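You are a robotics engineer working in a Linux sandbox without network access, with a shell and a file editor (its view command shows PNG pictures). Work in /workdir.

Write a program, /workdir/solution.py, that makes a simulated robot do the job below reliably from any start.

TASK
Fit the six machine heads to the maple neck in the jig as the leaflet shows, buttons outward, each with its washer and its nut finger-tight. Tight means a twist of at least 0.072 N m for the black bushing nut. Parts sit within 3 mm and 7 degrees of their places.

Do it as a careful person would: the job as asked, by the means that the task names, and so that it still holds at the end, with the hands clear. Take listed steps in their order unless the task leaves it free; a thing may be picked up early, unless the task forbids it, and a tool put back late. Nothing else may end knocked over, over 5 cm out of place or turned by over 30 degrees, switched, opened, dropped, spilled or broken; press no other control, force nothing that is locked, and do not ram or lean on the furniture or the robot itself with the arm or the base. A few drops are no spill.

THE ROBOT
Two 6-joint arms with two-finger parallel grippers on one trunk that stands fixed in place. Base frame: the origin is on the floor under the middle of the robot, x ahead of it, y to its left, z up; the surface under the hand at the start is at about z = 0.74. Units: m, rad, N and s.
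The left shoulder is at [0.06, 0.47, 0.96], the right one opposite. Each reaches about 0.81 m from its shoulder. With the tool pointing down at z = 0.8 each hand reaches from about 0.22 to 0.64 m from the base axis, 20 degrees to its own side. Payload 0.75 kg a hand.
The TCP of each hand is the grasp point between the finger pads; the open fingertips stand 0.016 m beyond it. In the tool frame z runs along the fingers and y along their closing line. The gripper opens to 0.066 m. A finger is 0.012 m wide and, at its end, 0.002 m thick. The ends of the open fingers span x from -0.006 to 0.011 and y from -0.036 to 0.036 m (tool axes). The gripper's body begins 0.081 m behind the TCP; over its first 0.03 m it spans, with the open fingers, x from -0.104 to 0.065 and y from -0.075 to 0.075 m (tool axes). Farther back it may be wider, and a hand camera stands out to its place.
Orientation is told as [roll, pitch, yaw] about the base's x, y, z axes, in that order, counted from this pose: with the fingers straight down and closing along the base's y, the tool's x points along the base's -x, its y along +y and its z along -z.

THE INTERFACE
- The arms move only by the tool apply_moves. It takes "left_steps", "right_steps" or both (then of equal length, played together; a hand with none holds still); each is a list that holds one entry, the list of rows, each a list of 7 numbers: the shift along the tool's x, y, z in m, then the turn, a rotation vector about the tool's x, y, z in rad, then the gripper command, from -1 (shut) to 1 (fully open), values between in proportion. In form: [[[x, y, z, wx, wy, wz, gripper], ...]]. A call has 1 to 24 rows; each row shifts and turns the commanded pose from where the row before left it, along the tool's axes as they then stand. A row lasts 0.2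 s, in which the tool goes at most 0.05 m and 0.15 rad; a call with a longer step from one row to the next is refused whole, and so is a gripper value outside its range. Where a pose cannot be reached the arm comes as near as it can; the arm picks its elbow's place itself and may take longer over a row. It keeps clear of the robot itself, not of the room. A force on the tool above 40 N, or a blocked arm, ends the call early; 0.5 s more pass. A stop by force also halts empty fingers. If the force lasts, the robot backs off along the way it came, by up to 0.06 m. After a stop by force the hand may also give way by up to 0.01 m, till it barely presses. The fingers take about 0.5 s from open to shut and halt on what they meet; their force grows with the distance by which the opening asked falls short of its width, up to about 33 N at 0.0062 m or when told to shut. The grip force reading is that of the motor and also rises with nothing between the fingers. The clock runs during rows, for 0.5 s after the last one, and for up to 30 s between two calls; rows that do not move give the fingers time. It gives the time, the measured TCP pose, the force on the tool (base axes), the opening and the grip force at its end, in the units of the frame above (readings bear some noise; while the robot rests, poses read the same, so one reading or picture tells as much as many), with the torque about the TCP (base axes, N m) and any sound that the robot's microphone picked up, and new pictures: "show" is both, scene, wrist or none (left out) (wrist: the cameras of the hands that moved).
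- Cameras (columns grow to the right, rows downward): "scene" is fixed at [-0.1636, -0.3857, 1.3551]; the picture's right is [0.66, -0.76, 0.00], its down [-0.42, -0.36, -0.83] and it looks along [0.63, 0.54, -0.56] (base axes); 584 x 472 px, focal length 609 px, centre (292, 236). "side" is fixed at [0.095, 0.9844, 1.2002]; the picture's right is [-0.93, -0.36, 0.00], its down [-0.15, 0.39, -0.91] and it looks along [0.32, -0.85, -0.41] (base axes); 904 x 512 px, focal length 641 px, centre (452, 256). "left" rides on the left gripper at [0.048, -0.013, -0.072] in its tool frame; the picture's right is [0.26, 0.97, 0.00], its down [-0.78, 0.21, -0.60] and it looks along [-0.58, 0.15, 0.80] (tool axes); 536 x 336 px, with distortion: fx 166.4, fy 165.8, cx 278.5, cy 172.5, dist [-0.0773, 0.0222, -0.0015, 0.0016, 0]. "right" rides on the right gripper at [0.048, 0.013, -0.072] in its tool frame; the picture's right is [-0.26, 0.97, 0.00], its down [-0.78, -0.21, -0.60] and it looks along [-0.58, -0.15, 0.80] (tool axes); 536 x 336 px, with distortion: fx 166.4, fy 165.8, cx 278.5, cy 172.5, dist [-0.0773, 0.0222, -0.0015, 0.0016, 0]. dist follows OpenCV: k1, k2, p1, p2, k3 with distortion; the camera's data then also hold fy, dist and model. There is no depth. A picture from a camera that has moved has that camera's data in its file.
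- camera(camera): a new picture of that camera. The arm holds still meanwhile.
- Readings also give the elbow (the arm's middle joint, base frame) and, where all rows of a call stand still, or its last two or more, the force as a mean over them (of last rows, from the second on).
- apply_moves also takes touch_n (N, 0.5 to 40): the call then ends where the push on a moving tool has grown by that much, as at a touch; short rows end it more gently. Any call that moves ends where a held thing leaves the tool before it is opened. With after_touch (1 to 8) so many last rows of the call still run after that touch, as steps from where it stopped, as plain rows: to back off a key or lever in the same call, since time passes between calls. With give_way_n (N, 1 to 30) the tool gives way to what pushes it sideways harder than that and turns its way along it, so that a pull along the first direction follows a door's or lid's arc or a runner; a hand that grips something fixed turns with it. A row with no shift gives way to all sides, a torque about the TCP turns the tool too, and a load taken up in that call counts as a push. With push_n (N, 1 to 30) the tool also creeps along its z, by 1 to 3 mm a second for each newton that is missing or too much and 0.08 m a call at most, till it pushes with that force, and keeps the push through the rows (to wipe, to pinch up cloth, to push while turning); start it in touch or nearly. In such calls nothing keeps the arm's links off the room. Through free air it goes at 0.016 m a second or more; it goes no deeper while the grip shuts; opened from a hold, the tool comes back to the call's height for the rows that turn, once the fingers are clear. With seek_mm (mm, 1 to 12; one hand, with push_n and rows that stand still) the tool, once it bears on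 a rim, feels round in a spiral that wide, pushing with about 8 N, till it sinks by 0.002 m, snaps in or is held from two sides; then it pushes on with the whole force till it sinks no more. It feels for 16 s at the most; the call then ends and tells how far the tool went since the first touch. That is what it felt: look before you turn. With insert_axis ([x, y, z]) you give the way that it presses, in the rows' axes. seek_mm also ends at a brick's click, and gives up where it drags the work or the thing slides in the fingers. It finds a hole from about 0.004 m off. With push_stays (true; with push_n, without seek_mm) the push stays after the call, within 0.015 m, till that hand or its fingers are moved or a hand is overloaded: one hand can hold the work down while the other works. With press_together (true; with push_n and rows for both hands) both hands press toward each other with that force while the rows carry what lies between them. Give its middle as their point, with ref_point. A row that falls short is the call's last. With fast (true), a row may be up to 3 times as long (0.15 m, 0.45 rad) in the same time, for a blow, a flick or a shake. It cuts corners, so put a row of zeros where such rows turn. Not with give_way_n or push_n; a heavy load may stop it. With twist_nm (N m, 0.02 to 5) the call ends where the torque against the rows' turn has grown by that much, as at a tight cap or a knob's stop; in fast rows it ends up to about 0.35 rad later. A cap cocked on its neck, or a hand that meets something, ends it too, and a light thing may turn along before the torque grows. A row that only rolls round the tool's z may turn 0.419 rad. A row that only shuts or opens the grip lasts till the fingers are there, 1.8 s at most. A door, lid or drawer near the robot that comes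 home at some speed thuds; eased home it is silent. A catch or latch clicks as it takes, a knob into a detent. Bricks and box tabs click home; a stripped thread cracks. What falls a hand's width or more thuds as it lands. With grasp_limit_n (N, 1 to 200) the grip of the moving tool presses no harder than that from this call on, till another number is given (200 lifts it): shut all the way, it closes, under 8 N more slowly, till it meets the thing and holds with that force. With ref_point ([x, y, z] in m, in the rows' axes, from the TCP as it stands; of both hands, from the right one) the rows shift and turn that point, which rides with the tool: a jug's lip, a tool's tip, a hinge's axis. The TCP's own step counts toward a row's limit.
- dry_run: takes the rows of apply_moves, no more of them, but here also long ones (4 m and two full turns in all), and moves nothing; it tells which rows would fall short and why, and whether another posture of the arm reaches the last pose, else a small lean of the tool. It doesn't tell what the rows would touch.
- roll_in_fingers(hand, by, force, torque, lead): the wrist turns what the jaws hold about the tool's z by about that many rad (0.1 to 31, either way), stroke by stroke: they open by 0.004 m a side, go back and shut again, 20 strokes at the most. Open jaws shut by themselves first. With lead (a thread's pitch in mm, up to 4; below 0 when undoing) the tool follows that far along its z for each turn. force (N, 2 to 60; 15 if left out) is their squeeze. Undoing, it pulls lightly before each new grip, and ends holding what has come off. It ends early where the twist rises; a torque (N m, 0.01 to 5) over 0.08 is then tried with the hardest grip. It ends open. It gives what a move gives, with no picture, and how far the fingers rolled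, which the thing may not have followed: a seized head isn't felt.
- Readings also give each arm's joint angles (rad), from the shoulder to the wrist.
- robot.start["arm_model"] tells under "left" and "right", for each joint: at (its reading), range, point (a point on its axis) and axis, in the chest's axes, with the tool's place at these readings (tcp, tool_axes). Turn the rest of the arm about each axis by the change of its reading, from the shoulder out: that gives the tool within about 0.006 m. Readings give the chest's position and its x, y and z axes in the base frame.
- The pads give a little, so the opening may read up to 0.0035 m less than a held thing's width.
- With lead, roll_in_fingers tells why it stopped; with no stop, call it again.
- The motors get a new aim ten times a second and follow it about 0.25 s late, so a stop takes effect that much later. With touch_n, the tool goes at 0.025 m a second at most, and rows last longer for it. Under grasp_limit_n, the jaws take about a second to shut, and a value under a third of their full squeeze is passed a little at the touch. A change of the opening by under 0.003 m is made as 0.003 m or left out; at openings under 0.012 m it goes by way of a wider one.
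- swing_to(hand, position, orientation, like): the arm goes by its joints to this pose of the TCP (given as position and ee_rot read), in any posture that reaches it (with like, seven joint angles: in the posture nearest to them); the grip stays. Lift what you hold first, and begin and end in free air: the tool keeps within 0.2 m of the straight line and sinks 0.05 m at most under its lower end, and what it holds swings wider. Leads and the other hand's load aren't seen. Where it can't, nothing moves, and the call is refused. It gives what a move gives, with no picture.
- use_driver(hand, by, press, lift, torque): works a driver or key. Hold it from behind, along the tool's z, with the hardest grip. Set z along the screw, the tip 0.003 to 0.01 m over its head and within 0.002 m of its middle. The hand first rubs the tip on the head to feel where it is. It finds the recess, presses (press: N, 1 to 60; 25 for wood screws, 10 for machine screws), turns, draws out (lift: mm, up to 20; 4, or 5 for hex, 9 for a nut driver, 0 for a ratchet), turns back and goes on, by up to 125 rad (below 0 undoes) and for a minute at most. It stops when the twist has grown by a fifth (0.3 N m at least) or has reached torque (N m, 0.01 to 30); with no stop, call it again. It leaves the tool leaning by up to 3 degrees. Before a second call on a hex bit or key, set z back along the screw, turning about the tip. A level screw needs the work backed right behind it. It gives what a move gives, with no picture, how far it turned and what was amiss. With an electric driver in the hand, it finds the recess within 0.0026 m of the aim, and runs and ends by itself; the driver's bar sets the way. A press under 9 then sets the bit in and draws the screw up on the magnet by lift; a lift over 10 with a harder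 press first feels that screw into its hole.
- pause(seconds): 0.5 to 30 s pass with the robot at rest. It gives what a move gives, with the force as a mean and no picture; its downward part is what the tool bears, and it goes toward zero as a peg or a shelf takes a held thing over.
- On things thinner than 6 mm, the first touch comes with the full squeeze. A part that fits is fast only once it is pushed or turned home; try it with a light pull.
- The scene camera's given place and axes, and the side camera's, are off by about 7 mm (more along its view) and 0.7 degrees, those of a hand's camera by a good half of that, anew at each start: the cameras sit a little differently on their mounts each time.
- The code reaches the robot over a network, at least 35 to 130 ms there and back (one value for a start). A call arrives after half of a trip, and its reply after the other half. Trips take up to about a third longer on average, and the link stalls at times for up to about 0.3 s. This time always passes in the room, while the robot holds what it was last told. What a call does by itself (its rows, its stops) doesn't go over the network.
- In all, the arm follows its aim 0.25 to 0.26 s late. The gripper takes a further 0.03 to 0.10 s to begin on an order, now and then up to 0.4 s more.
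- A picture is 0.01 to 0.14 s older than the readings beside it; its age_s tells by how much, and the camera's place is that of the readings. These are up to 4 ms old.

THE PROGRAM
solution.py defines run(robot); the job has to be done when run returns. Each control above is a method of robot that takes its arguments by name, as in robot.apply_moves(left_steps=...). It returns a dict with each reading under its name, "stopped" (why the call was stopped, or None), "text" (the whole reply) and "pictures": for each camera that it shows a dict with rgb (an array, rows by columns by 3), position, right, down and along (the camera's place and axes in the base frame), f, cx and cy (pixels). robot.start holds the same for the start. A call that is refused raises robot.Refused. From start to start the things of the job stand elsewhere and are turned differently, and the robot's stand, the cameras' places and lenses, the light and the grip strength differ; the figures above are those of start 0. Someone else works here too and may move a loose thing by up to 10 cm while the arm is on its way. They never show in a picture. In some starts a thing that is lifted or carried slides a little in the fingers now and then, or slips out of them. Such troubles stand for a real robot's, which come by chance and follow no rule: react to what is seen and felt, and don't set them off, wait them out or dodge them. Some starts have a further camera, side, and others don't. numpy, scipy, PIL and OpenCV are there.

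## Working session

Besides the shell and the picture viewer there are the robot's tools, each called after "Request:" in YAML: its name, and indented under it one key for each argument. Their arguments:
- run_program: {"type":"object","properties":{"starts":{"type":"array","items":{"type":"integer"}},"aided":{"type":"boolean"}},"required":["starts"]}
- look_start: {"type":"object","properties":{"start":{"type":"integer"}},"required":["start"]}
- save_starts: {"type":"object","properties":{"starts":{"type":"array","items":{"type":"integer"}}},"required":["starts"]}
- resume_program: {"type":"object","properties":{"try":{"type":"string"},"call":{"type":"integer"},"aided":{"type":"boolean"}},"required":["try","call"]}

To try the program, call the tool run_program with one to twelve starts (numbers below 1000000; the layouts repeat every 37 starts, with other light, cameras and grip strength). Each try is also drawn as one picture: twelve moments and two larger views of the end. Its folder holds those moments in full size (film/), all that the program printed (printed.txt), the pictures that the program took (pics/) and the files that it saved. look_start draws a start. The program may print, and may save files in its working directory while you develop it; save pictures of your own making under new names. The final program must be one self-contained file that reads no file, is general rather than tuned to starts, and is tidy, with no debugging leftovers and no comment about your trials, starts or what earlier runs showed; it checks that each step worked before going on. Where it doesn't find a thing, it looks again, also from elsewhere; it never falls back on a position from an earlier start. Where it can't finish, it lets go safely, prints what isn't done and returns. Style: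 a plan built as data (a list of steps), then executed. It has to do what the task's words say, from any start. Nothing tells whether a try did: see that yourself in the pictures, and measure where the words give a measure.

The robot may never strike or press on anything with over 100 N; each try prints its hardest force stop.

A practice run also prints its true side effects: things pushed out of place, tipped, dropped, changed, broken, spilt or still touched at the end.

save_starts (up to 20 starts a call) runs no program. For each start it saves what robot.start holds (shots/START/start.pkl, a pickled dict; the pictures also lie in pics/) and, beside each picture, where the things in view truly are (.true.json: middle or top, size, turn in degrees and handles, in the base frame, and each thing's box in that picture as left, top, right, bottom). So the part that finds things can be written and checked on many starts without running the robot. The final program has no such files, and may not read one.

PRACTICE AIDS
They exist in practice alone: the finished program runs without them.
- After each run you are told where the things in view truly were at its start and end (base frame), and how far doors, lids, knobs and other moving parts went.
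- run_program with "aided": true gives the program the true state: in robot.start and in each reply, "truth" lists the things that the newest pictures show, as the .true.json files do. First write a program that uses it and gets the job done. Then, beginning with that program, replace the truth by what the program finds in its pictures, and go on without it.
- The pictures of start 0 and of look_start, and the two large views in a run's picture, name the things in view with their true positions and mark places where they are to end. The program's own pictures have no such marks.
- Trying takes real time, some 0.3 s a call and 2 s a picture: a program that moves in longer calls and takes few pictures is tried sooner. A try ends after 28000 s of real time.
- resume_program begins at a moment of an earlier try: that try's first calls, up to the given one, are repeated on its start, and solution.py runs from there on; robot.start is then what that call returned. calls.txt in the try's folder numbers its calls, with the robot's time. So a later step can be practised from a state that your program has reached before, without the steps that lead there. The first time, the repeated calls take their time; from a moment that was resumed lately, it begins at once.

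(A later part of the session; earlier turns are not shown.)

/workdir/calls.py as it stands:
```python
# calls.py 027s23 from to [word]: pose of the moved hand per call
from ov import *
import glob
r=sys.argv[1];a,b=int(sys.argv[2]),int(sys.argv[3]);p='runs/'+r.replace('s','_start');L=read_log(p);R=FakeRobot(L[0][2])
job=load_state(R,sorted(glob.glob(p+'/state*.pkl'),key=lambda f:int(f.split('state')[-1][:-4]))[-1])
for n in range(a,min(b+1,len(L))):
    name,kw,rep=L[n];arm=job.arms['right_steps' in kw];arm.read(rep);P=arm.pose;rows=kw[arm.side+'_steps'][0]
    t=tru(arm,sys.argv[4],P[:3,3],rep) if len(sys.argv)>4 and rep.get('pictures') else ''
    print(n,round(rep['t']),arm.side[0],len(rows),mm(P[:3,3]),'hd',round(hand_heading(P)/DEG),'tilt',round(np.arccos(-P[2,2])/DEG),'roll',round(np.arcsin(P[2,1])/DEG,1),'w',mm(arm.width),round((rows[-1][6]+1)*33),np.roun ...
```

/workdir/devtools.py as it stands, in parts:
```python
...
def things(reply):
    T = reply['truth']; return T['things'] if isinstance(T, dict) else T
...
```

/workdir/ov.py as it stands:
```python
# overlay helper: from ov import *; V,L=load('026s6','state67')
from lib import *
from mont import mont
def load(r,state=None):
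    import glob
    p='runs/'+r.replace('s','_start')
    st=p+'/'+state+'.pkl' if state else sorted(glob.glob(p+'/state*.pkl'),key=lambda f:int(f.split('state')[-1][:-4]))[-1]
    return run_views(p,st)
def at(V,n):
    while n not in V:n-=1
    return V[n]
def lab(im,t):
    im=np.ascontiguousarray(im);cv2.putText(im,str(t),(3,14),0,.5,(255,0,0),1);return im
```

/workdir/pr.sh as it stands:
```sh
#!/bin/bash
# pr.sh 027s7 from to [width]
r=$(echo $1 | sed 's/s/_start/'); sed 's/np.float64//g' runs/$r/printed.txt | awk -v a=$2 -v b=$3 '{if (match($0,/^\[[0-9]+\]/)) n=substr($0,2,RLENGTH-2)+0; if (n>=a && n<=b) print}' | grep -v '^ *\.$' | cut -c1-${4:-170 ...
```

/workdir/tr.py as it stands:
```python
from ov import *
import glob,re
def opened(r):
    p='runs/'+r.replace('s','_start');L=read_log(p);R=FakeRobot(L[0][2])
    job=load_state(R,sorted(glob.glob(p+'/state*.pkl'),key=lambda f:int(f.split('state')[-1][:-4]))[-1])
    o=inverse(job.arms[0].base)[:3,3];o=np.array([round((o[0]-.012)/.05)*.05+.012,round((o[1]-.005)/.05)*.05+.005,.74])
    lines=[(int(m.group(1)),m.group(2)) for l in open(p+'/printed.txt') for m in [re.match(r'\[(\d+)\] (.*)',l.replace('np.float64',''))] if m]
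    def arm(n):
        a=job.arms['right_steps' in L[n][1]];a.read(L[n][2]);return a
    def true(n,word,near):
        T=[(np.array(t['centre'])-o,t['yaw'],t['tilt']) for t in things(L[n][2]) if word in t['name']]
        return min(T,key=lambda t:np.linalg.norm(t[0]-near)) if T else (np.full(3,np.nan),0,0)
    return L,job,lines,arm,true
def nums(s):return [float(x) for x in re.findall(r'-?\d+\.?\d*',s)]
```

```bash
cd /workdir && cat src/d_parts.py
```

```text
# ------------------------------------------------------------------------------------------ the small parts

Piece = namedtuple("Piece", "corners tone hole", defaults=(None, False))
Kind = namedtuple("Kind", "name pieces period radius height")
SIGN = {"black": -1, "white": 1, "steel": 1, "maple": 1, "mirror": 0}


def prism(outline, *heights):
    return np.array([[x, y, z] for z in heights for x, y in outline]) * MM


def ring(radius, count=16):
    return [radius * along(angle)[:2] for angle in np.arange(count) * 2 * np.pi / count]


def rounded(x0, x1, half, radius):
    return [[(x0 + x1) / 2 + np.sign(x) * ((x1 - x0) / 2 - radius) + x, np.sign(y) * (half - radius) + y]
            for x, y in np.array(ring(radius, 12)) @ rot_z(15 * DEG)[:2, :2]]


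def head_pieces(sunk=0.4, metal="steel"):
    return [Piece(prism(rounded(-10, 14, 10, 2.5), sunk, 11.8), "black"),
            Piece(prism(rounded(26.6, 42, 10.7, 7), 7.5, 9.9), "white"),
            Piece(prism([[14, -2], [14, 2], [27, -2], [27, 2]], 6.7, 10.7)),
            Piece(prism(ring(4.5), 12, 35.5), metal),
            Piece(prism(ring(3.0), 35.5, 46.5))]


BUTTON = np.array([34.3, 0, 8.7]) * MM
HEAD = Kind("machine head", head_pieces(), 2 * np.pi, 17 * MM, 47 * MM)
HEAD_ON_PLATE, HEAD_IN_POCKET = (HEAD._replace(pieces=head_pieces(sunk, None)) for sunk in (0.4, 3.9))
EMPTY_POCKET = Kind("pocket", [Piece(prism([[x, y] for x in (-10.5, 14.5) for y in (-10.5, 10.5)], 4), "black")], np.pi, 16 * MM, 0.0)
WASHER = Kind("washer", [Piece(prism(ring(8.7, 30), 1.6), "mirror"), Piece(prism(ring(4.9, 20), 1.6), "mirror", True)], 0, 9 * MM, 2 * MM)
NUT = Kind("nut", [Piece(prism(ring(8.08, 6), 0, 7), "black")], np.pi / 3, 8.1 * MM, 7 * MM)
HINT_HEIGHTS = {HEAD.name: 8 * MM, WASHER.name: 1 * MM, NUT.name: 3.5 * MM}
RAIL_TOP, WASHER_SEAT = 8 * MM, 38 * MM
FLOORS = (0.0, RAIL_TOP, PLATE_TOP, WASHER_SEAT)


@dataclass(eq=False)
class Part:
    """A part's frame has its origin on its axis and underside; a head's x points to its button."""
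    kind: Kind
    pose: np.ndarray
    quality: float = 0.0
    floor: float = 0.0              # the height of what it lies on

    @property
    def place(self):
        return self.pose[:3, 3]

    @property
    def yaw(self):
        return heading_of(self.pose[:, 0])

    @property
    def leans(self):
        return self.pose[2, 2] < np.cos(15 * DEG)


def outlines(view, pieces, pose, hidden_by=()):
    """For each piece with a tone: the points of its visible silhouette, their pixels and the normals there."""
    corners = [apply(pose, piece.corners) for piece in pieces] + list(hidden_by)
    flat = [view.project(points) for points in corners]
    hulls = [cv2.convexHull(pixels.astype(np.float32), returnPoints=False).ravel() for pixels in flat]
    covers = [pixels[hull].astype(np.float32) for pixels, hull in zip(flat, hulls)]
    hollow = [piece.hole for piece in pieces] + [False] * len(hidden_by)
    for index, piece in enumerate(pieces):
        if piece.tone is None:
            continue
        hull = hulls[index]
        sides = flat[index][np.roll(hull, -1)] - flat[index][hull]
        ends = np.r_[0, np.cumsum(np.linalg.norm(sides, axis=1) + 1e-9)]
        spots = np.linspace(0, ends[-1], int(np.clip(ends[-1] / 2, 12, 60)), endpoint=False)
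        side = np.searchsorted(ends, spots, "right") - 1
        share = ((spots - ends[side]) / np.diff(ends)[side])[:, None]
        points = piece.corners[hull][side] * (1 - share) + piece.corners[np.roll(hull, -1)][side] * share
        normals = unit(np.c_[sides[side, 1], -sides[side, 0]] + 1e-12) * (-1 if piece.hole else 1)
        pixels, shown = view.project(apply(pose, points)), view.sees(apply(pose, points))
        for other, cover in enumerate(covers):
            if other != index and not hollow[other] and not (piece.hole and other < len(pieces)):
                shown &= np.array([cv2.pointPolygonTest(cover, pixel, True) for pixel in pixels.tolist()]) < -1.5
        if shown.any():
            yield piece.tone, points[shown], pixels[shown], normals[shown]


def contrast(tone, inside, outside):
    if not SIGN[tone]:
        return np.nan_to_num(np.linalg.norm((inside - outside) / (inside + outside + 1e-9), axis=-1))
    return np.nan_to_num(SIGN[tone] * (inside - outside) / (inside + outside + 1e-9))


def likeness(view, part, hidden_by):
    """How sharply the picture changes across the part's silhouette."""
    changes = [contrast(tone, *(sample(view.tones[tone], pixels + way * normals) for way in (-0.8, 0.8)))
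               for tone, _, pixels, normals in outlines(view, part.kind.pieces, part.pose, hidden_by)]
    return np.mean([np.tanh(change / 0.07).mean() for change in changes] or [0.0])


def seek(view, part, radius, yaws=(0.0,), hidden_by=()):
    """Slide and turn the part's silhouette over the picture; gives the best contrast and the pose for it."""
    steps = np.arange(-radius, radius + 1e-9, max(MM, radius / 12))
    shifts = np.array([[x, y, 0] for x in steps for y in steps if np.hypot(x, y) <= radius + 1e-9])
    slides = (view.project(part.place + shifts) - view.project(part.place))[:, None]
    best = (-1.0, part.pose)
    for yaw in yaws:
        pose, scores = frame(part.place, rot_z(yaw) @ part.pose[:3, :3]), []
        for tone, _, pixels, normals in outlines(view, part.kind.pieces, pose, hidden_by):
            inside, outside = (sample(view.tones[tone], pixels + way * normals + slides) for way in (-1.3, 1.8))
            scores.append(np.tanh(contrast(tone, inside, outside) / 0.2))
        if scores:
            score = np.hstack(scores).sum(1) / max(12, sum(each.shape[1] for each in scores))
            best = max(best, (score.max(), shifted(pose, shifts[score.argmax()])), key=lambda each: each[0])
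    return best


ON_BENCH = np.r_[5 * MM, 5 * MM, 0.5 * MM, 0.002, 0.002, 0.2]
SURE = 0.75                 # the share of a silhouette that has to fit


def fit_part(views, part, spread, spans=(3, 2, 1.5, 1), hidden_by=(), axes=np.eye(3), trace=outlines):
    """The part's pose from its silhouettes. `spread` is the doubt of each shift and turn along `axes`."""
    def posed(x):
        return frame(part.place + axes @ x[:3], rot(axes @ x[3:6]) @ part.pose[:3, :3])

    values, spread = np.zeros(6 + len(SIGN)), np.r_[spread, [0.25] * len(SIGN)]
    for span in spans:
        marks, expected = [], 0
        for view in views:
            for tone, points, pixels, normals in trace(view, part.kind.pieces, posed(values), hidden_by):
                found, inside, outside, sound = edges(view.tones[tone], pixels, normals, span, SIGN[tone])
                sound &= contrast(tone, inside, outside) > 0.07
                marks.append((view, points[sound], found[sound], normals[sound], 6 + list(SIGN).index(tone)))
                expected += len(points)
        if sum(len(mark[1]) for mark in marks) < 8:
            return Part(part.kind, part.pose, 0.0, part.floor)

        def misses(x):
            pose = posed(x)
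            return np.concatenate([np.sum((view.project(apply(pose, points)) - found) * normals, 1) + x[bias]
                                   for view, points, found, normals, bias in marks])

        values, _ = refine(misses, values, (0 * values, spread), max(0.5, span / 3), rounds=2)
    return Part(part.kind, posed(values), np.sum(np.abs(misses(values)) < 0.7) / max(expected, 14), part.floor)


def hints(view, xs, ys, keen):
    """Spots in the stretch of bench `xs` by `ys` that look like a nut, a washer or a head's button."""
    step, ys = xs[1] - xs[0], ys[np.abs(ys - view.pose[1, 3]) < 0.28]
    if len(ys) < 20:
        return
    grid = np.stack(np.meshgrid(xs, ys, [0.0], indexing="ij"), -1)[:, :, 0]
    rays = grid - view.pose[:3, 3]
    usable = (view.from_above(view.clear, xs, ys, 0.0) > 0) & (unit(rays)[..., 2] < -0.55) & (np.linalg.norm(rays, axis=-1) < 0.33)
    usable = cv2.erode((usable & (rays @ view.pose[:3, 2] > 0.02)).astype(np.uint8), np.ones((17, 17), np.uint8))

    def around(tone, height, radius):
        flat = cv2.GaussianBlur(view.from_above(view.tones[tone], xs, ys, height * MM), (0, 0), 0.7 * MM / step)
        return np.array([np.roll(flat, np.round(offset * MM / step).astype(int), (0, 1)) for offset in ring(radius, 12)])

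    def standing_out(tone, inside, outside):
        return np.sort(contrast(tone, inside, outside), 0)[slice(4, 10) if keen else slice(2, 7)].mean(0)

    metal, surround = around("steel", 1, 7), around("steel", 4, 13)
    wood = np.median(surround, 0) < 0.87
    colourless = contrast("steel", around("steel", 8, 4.5).mean(0), np.median(surround, 0)) > 0.06
    for kind, least, score in [(NUT, 0.2, standing_out("black", around("black", 3.5, 5.5), around("black", 3.5, 13))),
                               (WASHER, 0.06, standing_out("steel", metal, np.maximum(surround, around("steel", 1, 1)))),
                               (HEAD, 0.18, standing_out("white", around("white", 8, 4.5), around("white", 8, 15)) * colourless)]:
        score = score * usable * wood
        for i, j in np.argwhere((score > least) & (score == cv2.dilate(score, np.ones((13, 13), np.uint8)))):
            yield score[i, j], kind, np.array([xs[i], ys[j], 0.0])


def good_views(views, place, count=3):
    """The views that have `place` close by, from above and clear of the fingers."""
    def merit(view):
        ray = view.pose[:3, 3] - place
        return ray[2] / (ray @ ray)
    around = place + prism(ring(11, 6), 4)
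    return sorted((view for view in views if view.sees(around).all() and merit(view) > 1.6), key=merit, reverse=True)[:count]


def sight_line(view, point, height):
    """The places, one on each level that parts may lie on, over which the line of sight to `point` passes at `height`."""
    ray = view.pose[:3, 3] - point
    return [point + ray * (floor + height - point[2]) / ray[2] - height * UP for floor in FLOORS]


def confirm(views, part, spread):
    """Fit the part to all views; its quality is that in the two views that show it best, each allowed its own small error."""
    part = fit_part(views, part, spread)
    qualities = sorted(fit_part([view], part, np.r_[[MM] * 3, [0.02] * 3], (2, 1.5, 1)).quality for view in views)
    return Part(part.kind, part.pose, np.mean(qualities[-2:]), part.floor)


def best_of(guesses, spread, radius):
    """The best fit from the most promising `guesses`, each of which is a part with the views that show it."""
    sought = sorted(((*seek(views[0], part, radius), views, part) for views, part in guesses), key=lambda each: -each[0])
    parts = [confirm(views, Part(part.kind, pose, floor=part.floor), spread) for score, pose, views, part in sought[:1 + len(guesses) // 12] if score > 0.3]
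    return max(parts, key=lambda part: part.quality, default=Part(WASHER, np.eye(4)))


def identify(views, kind, place):
    """The part of this kind, standing upright, that best explains the hint at `place`."""
    if kind is HEAD:
        guesses = [frame(place - rot_z(yaw) @ (BUTTON * [1, 0, 0]), rot_z(yaw)) for yaw in np.arange(0, 360, 10) * DEG]
    else:
        guesses = [frame(place, rot_z(yaw)) for yaw in ((0.0, 0.35, 0.7) if kind is NUT else (0.0,))]
    return best_of([(views, Part(kind, pose, floor=place[2])) for pose in guesses], ON_BENCH * [1, 1, 3, 1, 1, 1], 4 * MM)


def leaning_washer(views, place):
    """The washer that best fits near `place` with its rim on the ground and its back against something."""
    def facing(pose):
        return [view for view in views if unit(view.pose[:3, 3] - place) @ pose[:3, 2] > 0.45]

    poses = [frame(place + 8.7 * MM * np.sin(angle) * UP, rot(angle * along(way))) for angle in np.radians([20, 35, 50, 65]) for way in np.arange(12) * np.pi / 6]
    guesses = [(facing(pose)[:3], Part(WASHER, pose, floor=place[2])) for pose in poses if len(facing(pose)) > 1]
    part = best_of(guesses, np.r_[4 * MM, 4 * MM, 1.5 * MM, 0.2, 0.2, 0.01], 6 * MM)
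    grounded = abs(apply(part.pose, WASHER.pieces[0].corners * [1, 1, 0])[:, 2].min() - place[2]) < 2.5 * MM
    return part if grounded and len(facing(part.pose)) > 1 else Part(WASHER, part.pose)


def find_parts(views, xs, ys, ground, keen):
    """All heads, washers and nuts that the views show in the stretch of bench `xs` by `ys`; a `keen` search follows fainter hints."""
    def untried(what, place, count=3):
        fresh = not any(what == other and np.linalg.norm(place - known) < 6 * MM for other, known in tried)
        tried.extend([(what, place)] * fresh)
        return good_views(views, place, count) if fresh else []

    tried, parts = [], []
    found = sorted(((*hint, view) for view in views for hint in hints(view, xs, ys, keen)), key=lambda hint: -hint[0])
    for _, kind, spot, view in found:
        for place in sight_line(view, spot + HINT_HEIGHTS[kind.name] * UP, HINT_HEIGHTS[kind.name]):
            if ground.bears(place) and (seen_by := untried(kind.name, place)):
                parts.append(identify(seen_by, kind, place))
    for _, kind, spot, view in found:
        for place in sight_line(view, spot + MM * UP, 6 * MM) if kind is WASHER else []:
            taken = any(part.quality > 0.9 and covers(part, place) for part in parts)
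            if ground.props(place) and not taken and (seen_by := untried("leaning", place, 6)):
                parts.append(leaning_washer(seen_by, place))
    return distinct(part for part in parts if part.quality > SURE)


def covers(part, place):
    spots = [(part.place, 0.8 * part.kind.radius)] + [(apply(part.pose, BUTTON), 8 * MM)] * (part.kind is HEAD)
    return any(np.hypot(*(place - spot)[:2]) < radius + 4 * MM for spot, radius in spots)


def distinct(parts):
    """The best of each group of sightings that lay claim to the same place."""
    kept = []
    for part in sorted(parts, key=lambda part: (part.kind is not HEAD, 0.05 * part.leans - part.quality)):
        if not any(covers(other, part.place) or other.kind is part.kind is HEAD and covers(other, apply(part.pose, BUTTON)) for other in kept):
            kept.append(part)
    return kept


def finger_blocks(view):
    return [apply(view.tips, finger_corners(view.width, side, 0.04)) for side in (-1, 1)]


def hand_heading(pose):
    return heading_of(np.cross(pose[:3, 1], UP))


def in_fingers(view, kind, held):
    """The part as the view shows it between the fingertips, where it may lie farther in or out than its pose `held`."""
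    fingers, axes, pose = finger_blocks(view), rot_z(hand_heading(view.tips)), view.tips @ held
    slides = np.arange(-1, 1.01, 1 / 16) * (4 * MM if kind is WASHER else 6 * MM)
    slid = max((shifted(pose, slide * axes[:, 0]) for slide in slides), key=lambda pose: likeness(view, Part(kind, pose), fingers))
    if kind is WASHER:
        return fit_part([view], Part(kind, slid), np.r_[MM, 0.3 * MM, 0.1 * MM, 0.02, 0.05, 0.01], (1.5, 1), fingers, axes)
    spread = np.r_[1.5 * MM, 0.15 * MM, 0.3 * MM, 0.02, 0.03, 0.03]
    near, far = (fit_part([view], Part(kind, start), spread, hidden_by=fingers, axes=axes) for start in (pose, slid))
    return far if far.quality > near.quality + 0.12 else near
```

```bash
cd /workdir && python3 calls.py 028s31 74 80 head | cut -c1-200; python3 t63.py 028s31 028s11 028s23 028s17 028s3 2>&1 | tail -30 | cut -c1-200; python3 - <<'E'
from tr import *
L,job,lines,arm,true=opened('028s31')
last=None
for n in range(1,len(L)):
    if L[n][2].get('pictures'):
        H=[t for t in things(L[n][2]) if 'head' in t['name'] and t['centre'][0]<.45 and .36<t['centre'][1]<.5]
        s=[(t['centre'],t['yaw'],t['tilt']) for t in H]
        if H and s!=last:print(n,s);last=s
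E
```

```text
74 258 l 1 [-113.9, 446.5, 17.7] hd 51 tilt 18 roll -0.2 w 7.8 0 [ 0.3 -1.7 -1.3]    
75 260 l 6 [-115.7, 446.0, 31.6] hd 51 tilt 18 roll -0.0 w 7.8 0 [-0.   2.2  0.2] P   ([-127.3, 471.5, 37.5], 2.0, 0)
76 262 l 5 [-116.5, 446.2, 111.8] hd 51 tilt 18 roll 0.2 w 0.0 0 [-0.1 -0.7 -0.2]  stopped in row 5 (left hand): the held thing left the tool; the commanded pose is now the   
77 267 l 24 [34.5, 116.0, 119.1] hd -23 tilt 17 roll 0.5 w 0.0 0 [-0.4 -0.9  1.3]    
78 270 l 12 [21.8, 41.6, 61.0] hd -40 tilt 19 roll 0.4 w 0.0 0 [-0.1 -1.8 -1. ] P   ([31.5, 12.4, 35.5], -90.0, 0)
79 271 l 1 [20.4, 42.4, 56.8] hd -40 tilt 18 roll 0.5 w 24.0 24 [-0.  -1.4  0.2]    
80 272 l 4 [20.1, 42.9, 111.0] hd -40 tilt 18 roll 0.6 w 24.0 24 [0.  3.3 1.5]    
028s31 n 76 t [1.7 3.9] first [56. 46. 81.] yaw -115.0 tilt 0.0 w 0.0 | last [184.  -2. -17.] -144.0 0.0 0.0 after 0 handtilt 18
028s31 n 107 t [3.6 9. ] first [ 2. -0.  1.] yaw 1.0 tilt 6.0 w 7.8 | last [1. 0. 1.] 0.0 0.0 7.8 after 0 handtilt 20
028s31 n 140 t [3.5 8.9] first [ 1. -0.  0.] yaw 2.0 tilt 28.0 w 7.8 | last [1. 1. 0.] 5.0 1.0 7.8 after 0 handtilt 38
028s31 7 holds 3 events
028s11 n 76 t [3.7 9. ] first [ 1. -1.  3.] yaw 2.0 tilt 13.0 w 7.8 | last [2. 1. 1.] 0.0 0.0 7.8 after 0 handtilt 36
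028s11 n 171 t [3.7 9.1] first [ 1. -0.  1.] yaw -0.0 tilt 6.0 w 7.8 | last [ 1. -0.  0.] -0.0 1.0 7.8 after 0 handtilt 18
028s11 n 203 t [2.  3.7] first [-3. -0. 11.] yaw -8.0 tilt 4.0 w 7.8 | last [-2. -0. 11.] -7.0 2.0 7.8 after 0 handtilt 0
028s11 n 301 t [2.  4.2] first [ 37. -54. 110.] yaw 149.0 tilt 98.0 w 0.0 | last [-5. 69. 32.] -133.0 0.0 0.0 after 0 handtilt 6
028s11 8 holds 4 events
028s23 n 128 t [0.  1.9] first [ 6. -1. 10.] yaw -6.0 tilt 14.0 w 7.8 | last [ 5. -1.  9.] -7.0 7.0 7.8 after 0 handtilt 18
028s23 n 180 t [3.6 9.1] first [-1.  0. -0.] yaw 0.0 tilt 11.0 w 7.6 | last [ 0. -0.  0.] 1.0 2.0 7.6 after 0 handtilt 39
028s23 n 275 t [0.  1.8] first [ 1.  0. 11.] yaw 1.0 tilt 12.0 w 7.8 | last [3. 1. 8.] -1.0 2.0 7.8 after 0 handtilt 12
028s23 13 holds 3 events
028s17 n 171 t [1.8 3.5] first [ 2.  1. 17.] yaw 7.0 tilt 7.0 w 7.6 | last [ 2.  1. 17.] 7.0 9.0 7.6 after 0 handtilt 1
028s17 n 411 t [ 6.2 10.9] first [-30.  -3.  17.] yaw 16.0 tilt 5.0 w 0.0 | last [-30.  -3.  17.] 16.0 5.0 0.0 after 5 handtilt 31
028s17 10 holds 2 events
028s3 n 140 t [3.4 8.7] first [-1.  0.  1.] yaw -0.0 tilt 9.0 w 7.8 | last [-0.  1.  1.] -1.0 2.0 7.8 after 0 handtilt 37
028s3 n 169 t [] first [0. 0. 0.] yaw 0.0 tilt 8.0 w 7.8 | last [ 0. -1.  0.] -0.0 1.0 7.8 after 0 handtilt 20
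028s3 n 245 t [3.4 8.8] first [-0.  0.  0.] yaw -1.0 tilt 29.0 w 7.8 | last [-0. -1.  1.] -1.0 2.0 7.8 after 0 handtilt 32
028s3 n 425 t [8.3 9.9] first [-1.  1. -1.] yaw 0.0 tilt 11.0 w 8.1 | last [1. 1. 0.] -1.0 3.0 7.8 after 4 handtilt 20
028s3 9 holds 4 events
2 [([0.428, 0.364, 0.763], 18.0, 0), ([0.342, 0.474, 0.763], -113.0, 0), ([0.352, 0.377, 0.763], 141.0, 0), ([0.397, 0.467, 0.763], 1.0, 0)]
48 [([0.427, 0.365, 0.778], 17.0, 0), ([0.342, 0.474, 0.763], -113.0, 0), ([0.352, 0.377, 0.763], 141.0, 0), ([0.397, 0.467, 0.763], 1.0, 0)]
51 [([0.342, 0.474, 0.763], -113.0, 0), ([0.352, 0.377, 0.763], 141.0, 0), ([0.397, 0.467, 0.763], 1.0, 0)]
75 [([0.342, 0.474, 0.763], -113.0, 0), ([0.352, 0.377, 0.763], 141.0, 0), ([0.396, 0.466, 0.777], 2.0, 0)]
78 [([0.342, 0.474, 0.763], -113.0, 0), ([0.352, 0.377, 0.763], 141.0, 0), ([0.394, 0.394, 0.763], 2.0, 102)]
105 [([0.345, 0.474, 0.778], -115.0, 0), ([0.352, 0.377, 0.763], 141.0, 0), ([0.394, 0.394, 0.763], 2.0, 102)]
108 [([0.352, 0.377, 0.763], 141.0, 0), ([0.394, 0.394, 0.763], 2.0, 102)]
245 [([0.35, 0.378, 0.777], 142.0, 0), ([0.394, 0.394, 0.763], 2.0, 102)]
248 [([0.394, 0.394, 0.763], 2.0, 102)]
```

```bash
cd /workdir && ./pr.sh 028s11 190 312 210 | grep -v "    \[\|neck\|shows\|==" | head -40; python3 calls.py 028s11 200 213 head | cut -c1-170
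```

```text
[192] carry machine head 3.4 left 0 367 -59 [-90.4, 381.7, 0.4] [-115.0, 75.0, 0.0]
[196]   hover [-0.0, 0.2, -0.0] 0.9 0.94 ([-87.4, 405.1, 22.0], -1.0, 0)
[201]   gripped 7.5 [-1.8, -1.2, 15.6] [-1.6, -1.2, 15.5]
[202]   in hand [0.1, 0.1, 0.1] [-0.  1.  1.] 0.84 7.5 [-93.5, 384.6, 13.6] ([-90.4, 407.1, 36.0], -2.0, 1)
[205]   in hand [0.6, -0.0, -0.0] [-0. -0.  2.] 0.4 7.8 [-118.3, 75.1, 36.4] ([-102.0, 89.1, 47.0], -67.0, 2)
[208]   touch [-2.5, 2.3, 16.4] [ 0.2 -1.5 -1.3]
[209]   touch [-2.7, 2.6, 11.3] [ 0.1 -3.9 -2. ]
[210]   touch [-2.0, 1.3, 11.4] [ 0.3 -6.6 -2.2]
seat machine head 4: the machine head does not come down on the bench
[213]   in hand [0.7, -0.1, -0.0] [-0.  0.  2.] 0.47 7.8 [-114.5, 180.4, 41.4] ([-99.8, 196.1, 53.0], -59.0, 1)
[216]   touch [-1.5, 2.8, 17.5] [-0.3 -1.  -0.3]
[217]   touch [-2.2, 3.5, 11.2] [-0.  -4.  -1.5]
[218]   touch [-1.0, 2.3, 11.0] [-0.1 -1.3 -1.5]
[224] looked round [-115.0, 180.0, 0.0] [0, 0, 0] [('head', [-116.4, 182.8, 0.1], (1.0), ''), ('nut', [-201.5, 159.8, -0.2], (1.0), ''), ('nut', [-55.4, 181.1, -0.4], (1.0), ''), ('nut', [-103.0, 262.0, -0.6], 
[224] carry machine head 2.4 right 30 60 -31 [-116.4, 182.8, 0.1] [22.0, -42.0, 12.0]
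[227]   hover [0.5, 0.5, -0.0] 0.85 0.89 ([-100.8, 198.1, 22.0], -59.0, 0)
[232]   gripped 7.8 [10.2, 1.1, 16.9] [11.3, 0.2, 16.5]
[233]   in hand [-0.6, -0.1, -0.1] [-1. -0. -1.] 0.78 7.8 [-116.9, 181.4, 10.6] ([-101.8, 197.1, 32.0], -58.0, 1)
[235]   at seat [21.9, -42.3, 11.8] 0.95 [-0.1, -0.1, 0.1] 7.8 ([40.8, -35.2, 71.0], -91.0, 0)
[250] carry machine head 2.1 left 30 282 3 [-149.4, 373.0, -0.0] [-22.0, 0.0, 12.0]
[253]   hover [0.1, -0.3, 0.0] 0.89 0.88 ([-162.4, 381.2, 22.0], 88.0, 0)
[258]   gripped 7.8 [8.8, 1.0, 16.6] [8.4, 1.1, 16.4]
[259]   in hand [0.7, 0.2, -0.0] [ 0. -2.  0.] 0.91 7.8 [-151.2, 372.2, 13.4] ([-165.4, 381.2, 36.0], 88.0, 0)
[262]   at seat [-22.1, 0.0, 12.3] 0.83 [-0.0, 0.1, -0.0] 7.8 ([-36.1, 4.0, 68.0], 92.0, 2)
seat machine head 6: no machine head is found within reach
[291] survey [0, 0, 0] [('sher', [-164.4, 149.0, 8.2], (1.0), ''), ('sher', [-164.5, 92.3, 8.3], (0.99), '')]
[291] carry machine head 3.4 left 6 330 -32 [-126.6, 311.4, 0.2] [-115.0, 30.0, 0.0]
[294]   hover [0.2, -0.5, -0.0] 0.93 0.97 ([-108.5, 315.1, 22.0], -103.0, 0)
[299]   gripped 7.8 [1.6, 0.4, 17.2] [1.7, 0.4, 16.9]
[300]   in hand [-0.2, 0.1, -0.0] [ 0. -0. -0.] 0.92 7.8 [-128.0, 311.8, 13.6] ([-110.5, 315.1, 36.0], -103.0, 0)
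seat machine head 6: the machine head slipped out of the fingers
[303] LOST machine head [-113.1, 27.9, 59.1] ([-36.0, 49.0, 34.0], 91.0, 0)
[311] looked round [-113.1, 27.9, 59.1] [1, 0, 0] [('nut', [-106.2, -25.2, -0.0], (1.0), ''), ('sher', [-110.4, -61.7, -0.5], (1.0), ''), ('sher', [-164.3, 91.6, 7.9], (1.0), ''), ('sher', [-177.2, 20.3, 0.9], 
200 475 l 3 [-92.2, 382.9, 15.9] hd 7 tilt 0 roll 0.0 w 23.5 24 [ 0.2 -1.   0.5]    
201 476 l 1 [-92.0, 383.0, 15.9] hd 7 tilt 0 roll 0.1 w 7.5 0 [-0.1 -0.9  0.1]    
202 478 l 7 [-95.1, 384.2, 29.1] hd 7 tilt 1 roll 0.5 w 7.5 0 [0.1 2.7 1.3] P   ([-90.4, 407.1, 36.0], -2.0, 1)
203 480 l 5 [-96.8, 385.1, 113.9] hd 7 tilt 1 roll 0.7 w 7.8 0 [-0.   2.5  1.7]    
204 485 l 24 [-117.8, 76.2, 94.1] hd -52 tilt 1 roll -0.2 w 7.8 0 [ 0.4 -1.9 -1.2]    
205 487 l 5 [-120.0, 77.3, 51.9] hd -52 tilt 1 roll -0.3 w 7.8 0 [ 0.1 -1.3 -0.8] P   ([-102.0, 89.1, 47.0], -67.0, 2)
206 488 l 2 [-116.6, 75.5, 48.2] hd -52 tilt 2 roll -0.2 w 7.8 0 [ 0.8 -1.8 -0.6]    
207 489 l 4 [-117.3, 78.5, 38.9] hd -52 tilt 1 roll 0.1 w 7.8 0 [ 0.4 -1.7  0.9]    
208 490 l 2 [-118.9, 79.0, 31.8] hd -52 tilt 0 roll -0.2 w 7.8 0 [ 0.2 -1.5 -1.3]    
209 491 l 3 [-119.1, 79.4, 26.8] hd -52 tilt 0 roll -0.2 w 7.8 0 [ 0.1 -3.9 -2. ]    
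210 492 l 3 [-118.4, 78.0, 26.8] hd -52 tilt 1 roll -0.2 w 7.8 0 [ 0.3 -6.6 -2.2]    
211 493 l 1 [-118.5, 78.0, 26.9] hd -52 tilt 1 roll -0.2 w 7.8 0 [-0.3 -2.6 -0.1]    
212 495 l 5 [-119.5, 79.2, 112.1] hd -52 tilt 0 roll -0.2 w 7.8 0 [0.2 2.7 1.4]    
213 499 l 17 [-116.6, 182.5, 56.9] hd -44 tilt 1 roll 0.2 w 7.8 0 [ 0.  -1.4 -1.1] P   ([-99.8, 196.1, 53.0], -59.0, 1)
```

```bash
cd /workdir; ls; wc -l src/*.py
```

```text
__pycache__
build.sh
calls.py
devtools.py
dumpall.py
e1.py
e2.py
ed.py
exp.py
fake.py
geo.py
lib.py
lib0.py
mont.py
names.py
old
ov.py
pics
pr.sh
pv.py
runs
shots
smoke.sh
solution.py
src
src_bak1
src_bak2
src_bak3
src_bak4
src_bak5
start0
t1.py
t10.py
t11.py
t12.py
t13.py
t14.py
t15.py
t16.py
t17.py
t18.py
t19.py
t2.py
t20.py
t21.py
t22.py
t23.py
t24.py
t25.py
t26.py
t27.py
t28.py
t29.py
t3.py
t30.py
t31.py
t32.py
t33.py
t34.py
t35.py
t36.py
t37.py
t38.py
t39.py
t4.py
t40.py
t41.py
t42.py
t43.py
t44.py
t45.py
t46.py
t47.py
t48.py
t49.py
t5.py
t50.py
t51.py
t52.py
t53.py
t54.py
t55.py
t56.py
t57.py
t6.py
t60.py
t61.py
t62.py
t63.py
t64.py
t65.py
t66.py
t7.py
t70.py
t71.py
t72.py
t73.py
t74.py
t75.py
t8.py
t9.py
t9b.py
tr.py
v
   110 src/a_base.py
   290 src/b_arm.py
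   229 src/c_view.py
   278 src/d_parts.py
    86 src/d_partsneck.py
   127 src/e_cell.py
   216 src/f_plan.py
   403 src/g_job.py
   171 src/h_neck.py
   160 src/i_posts.py
    52 src/j_run.py
  2122 total
```

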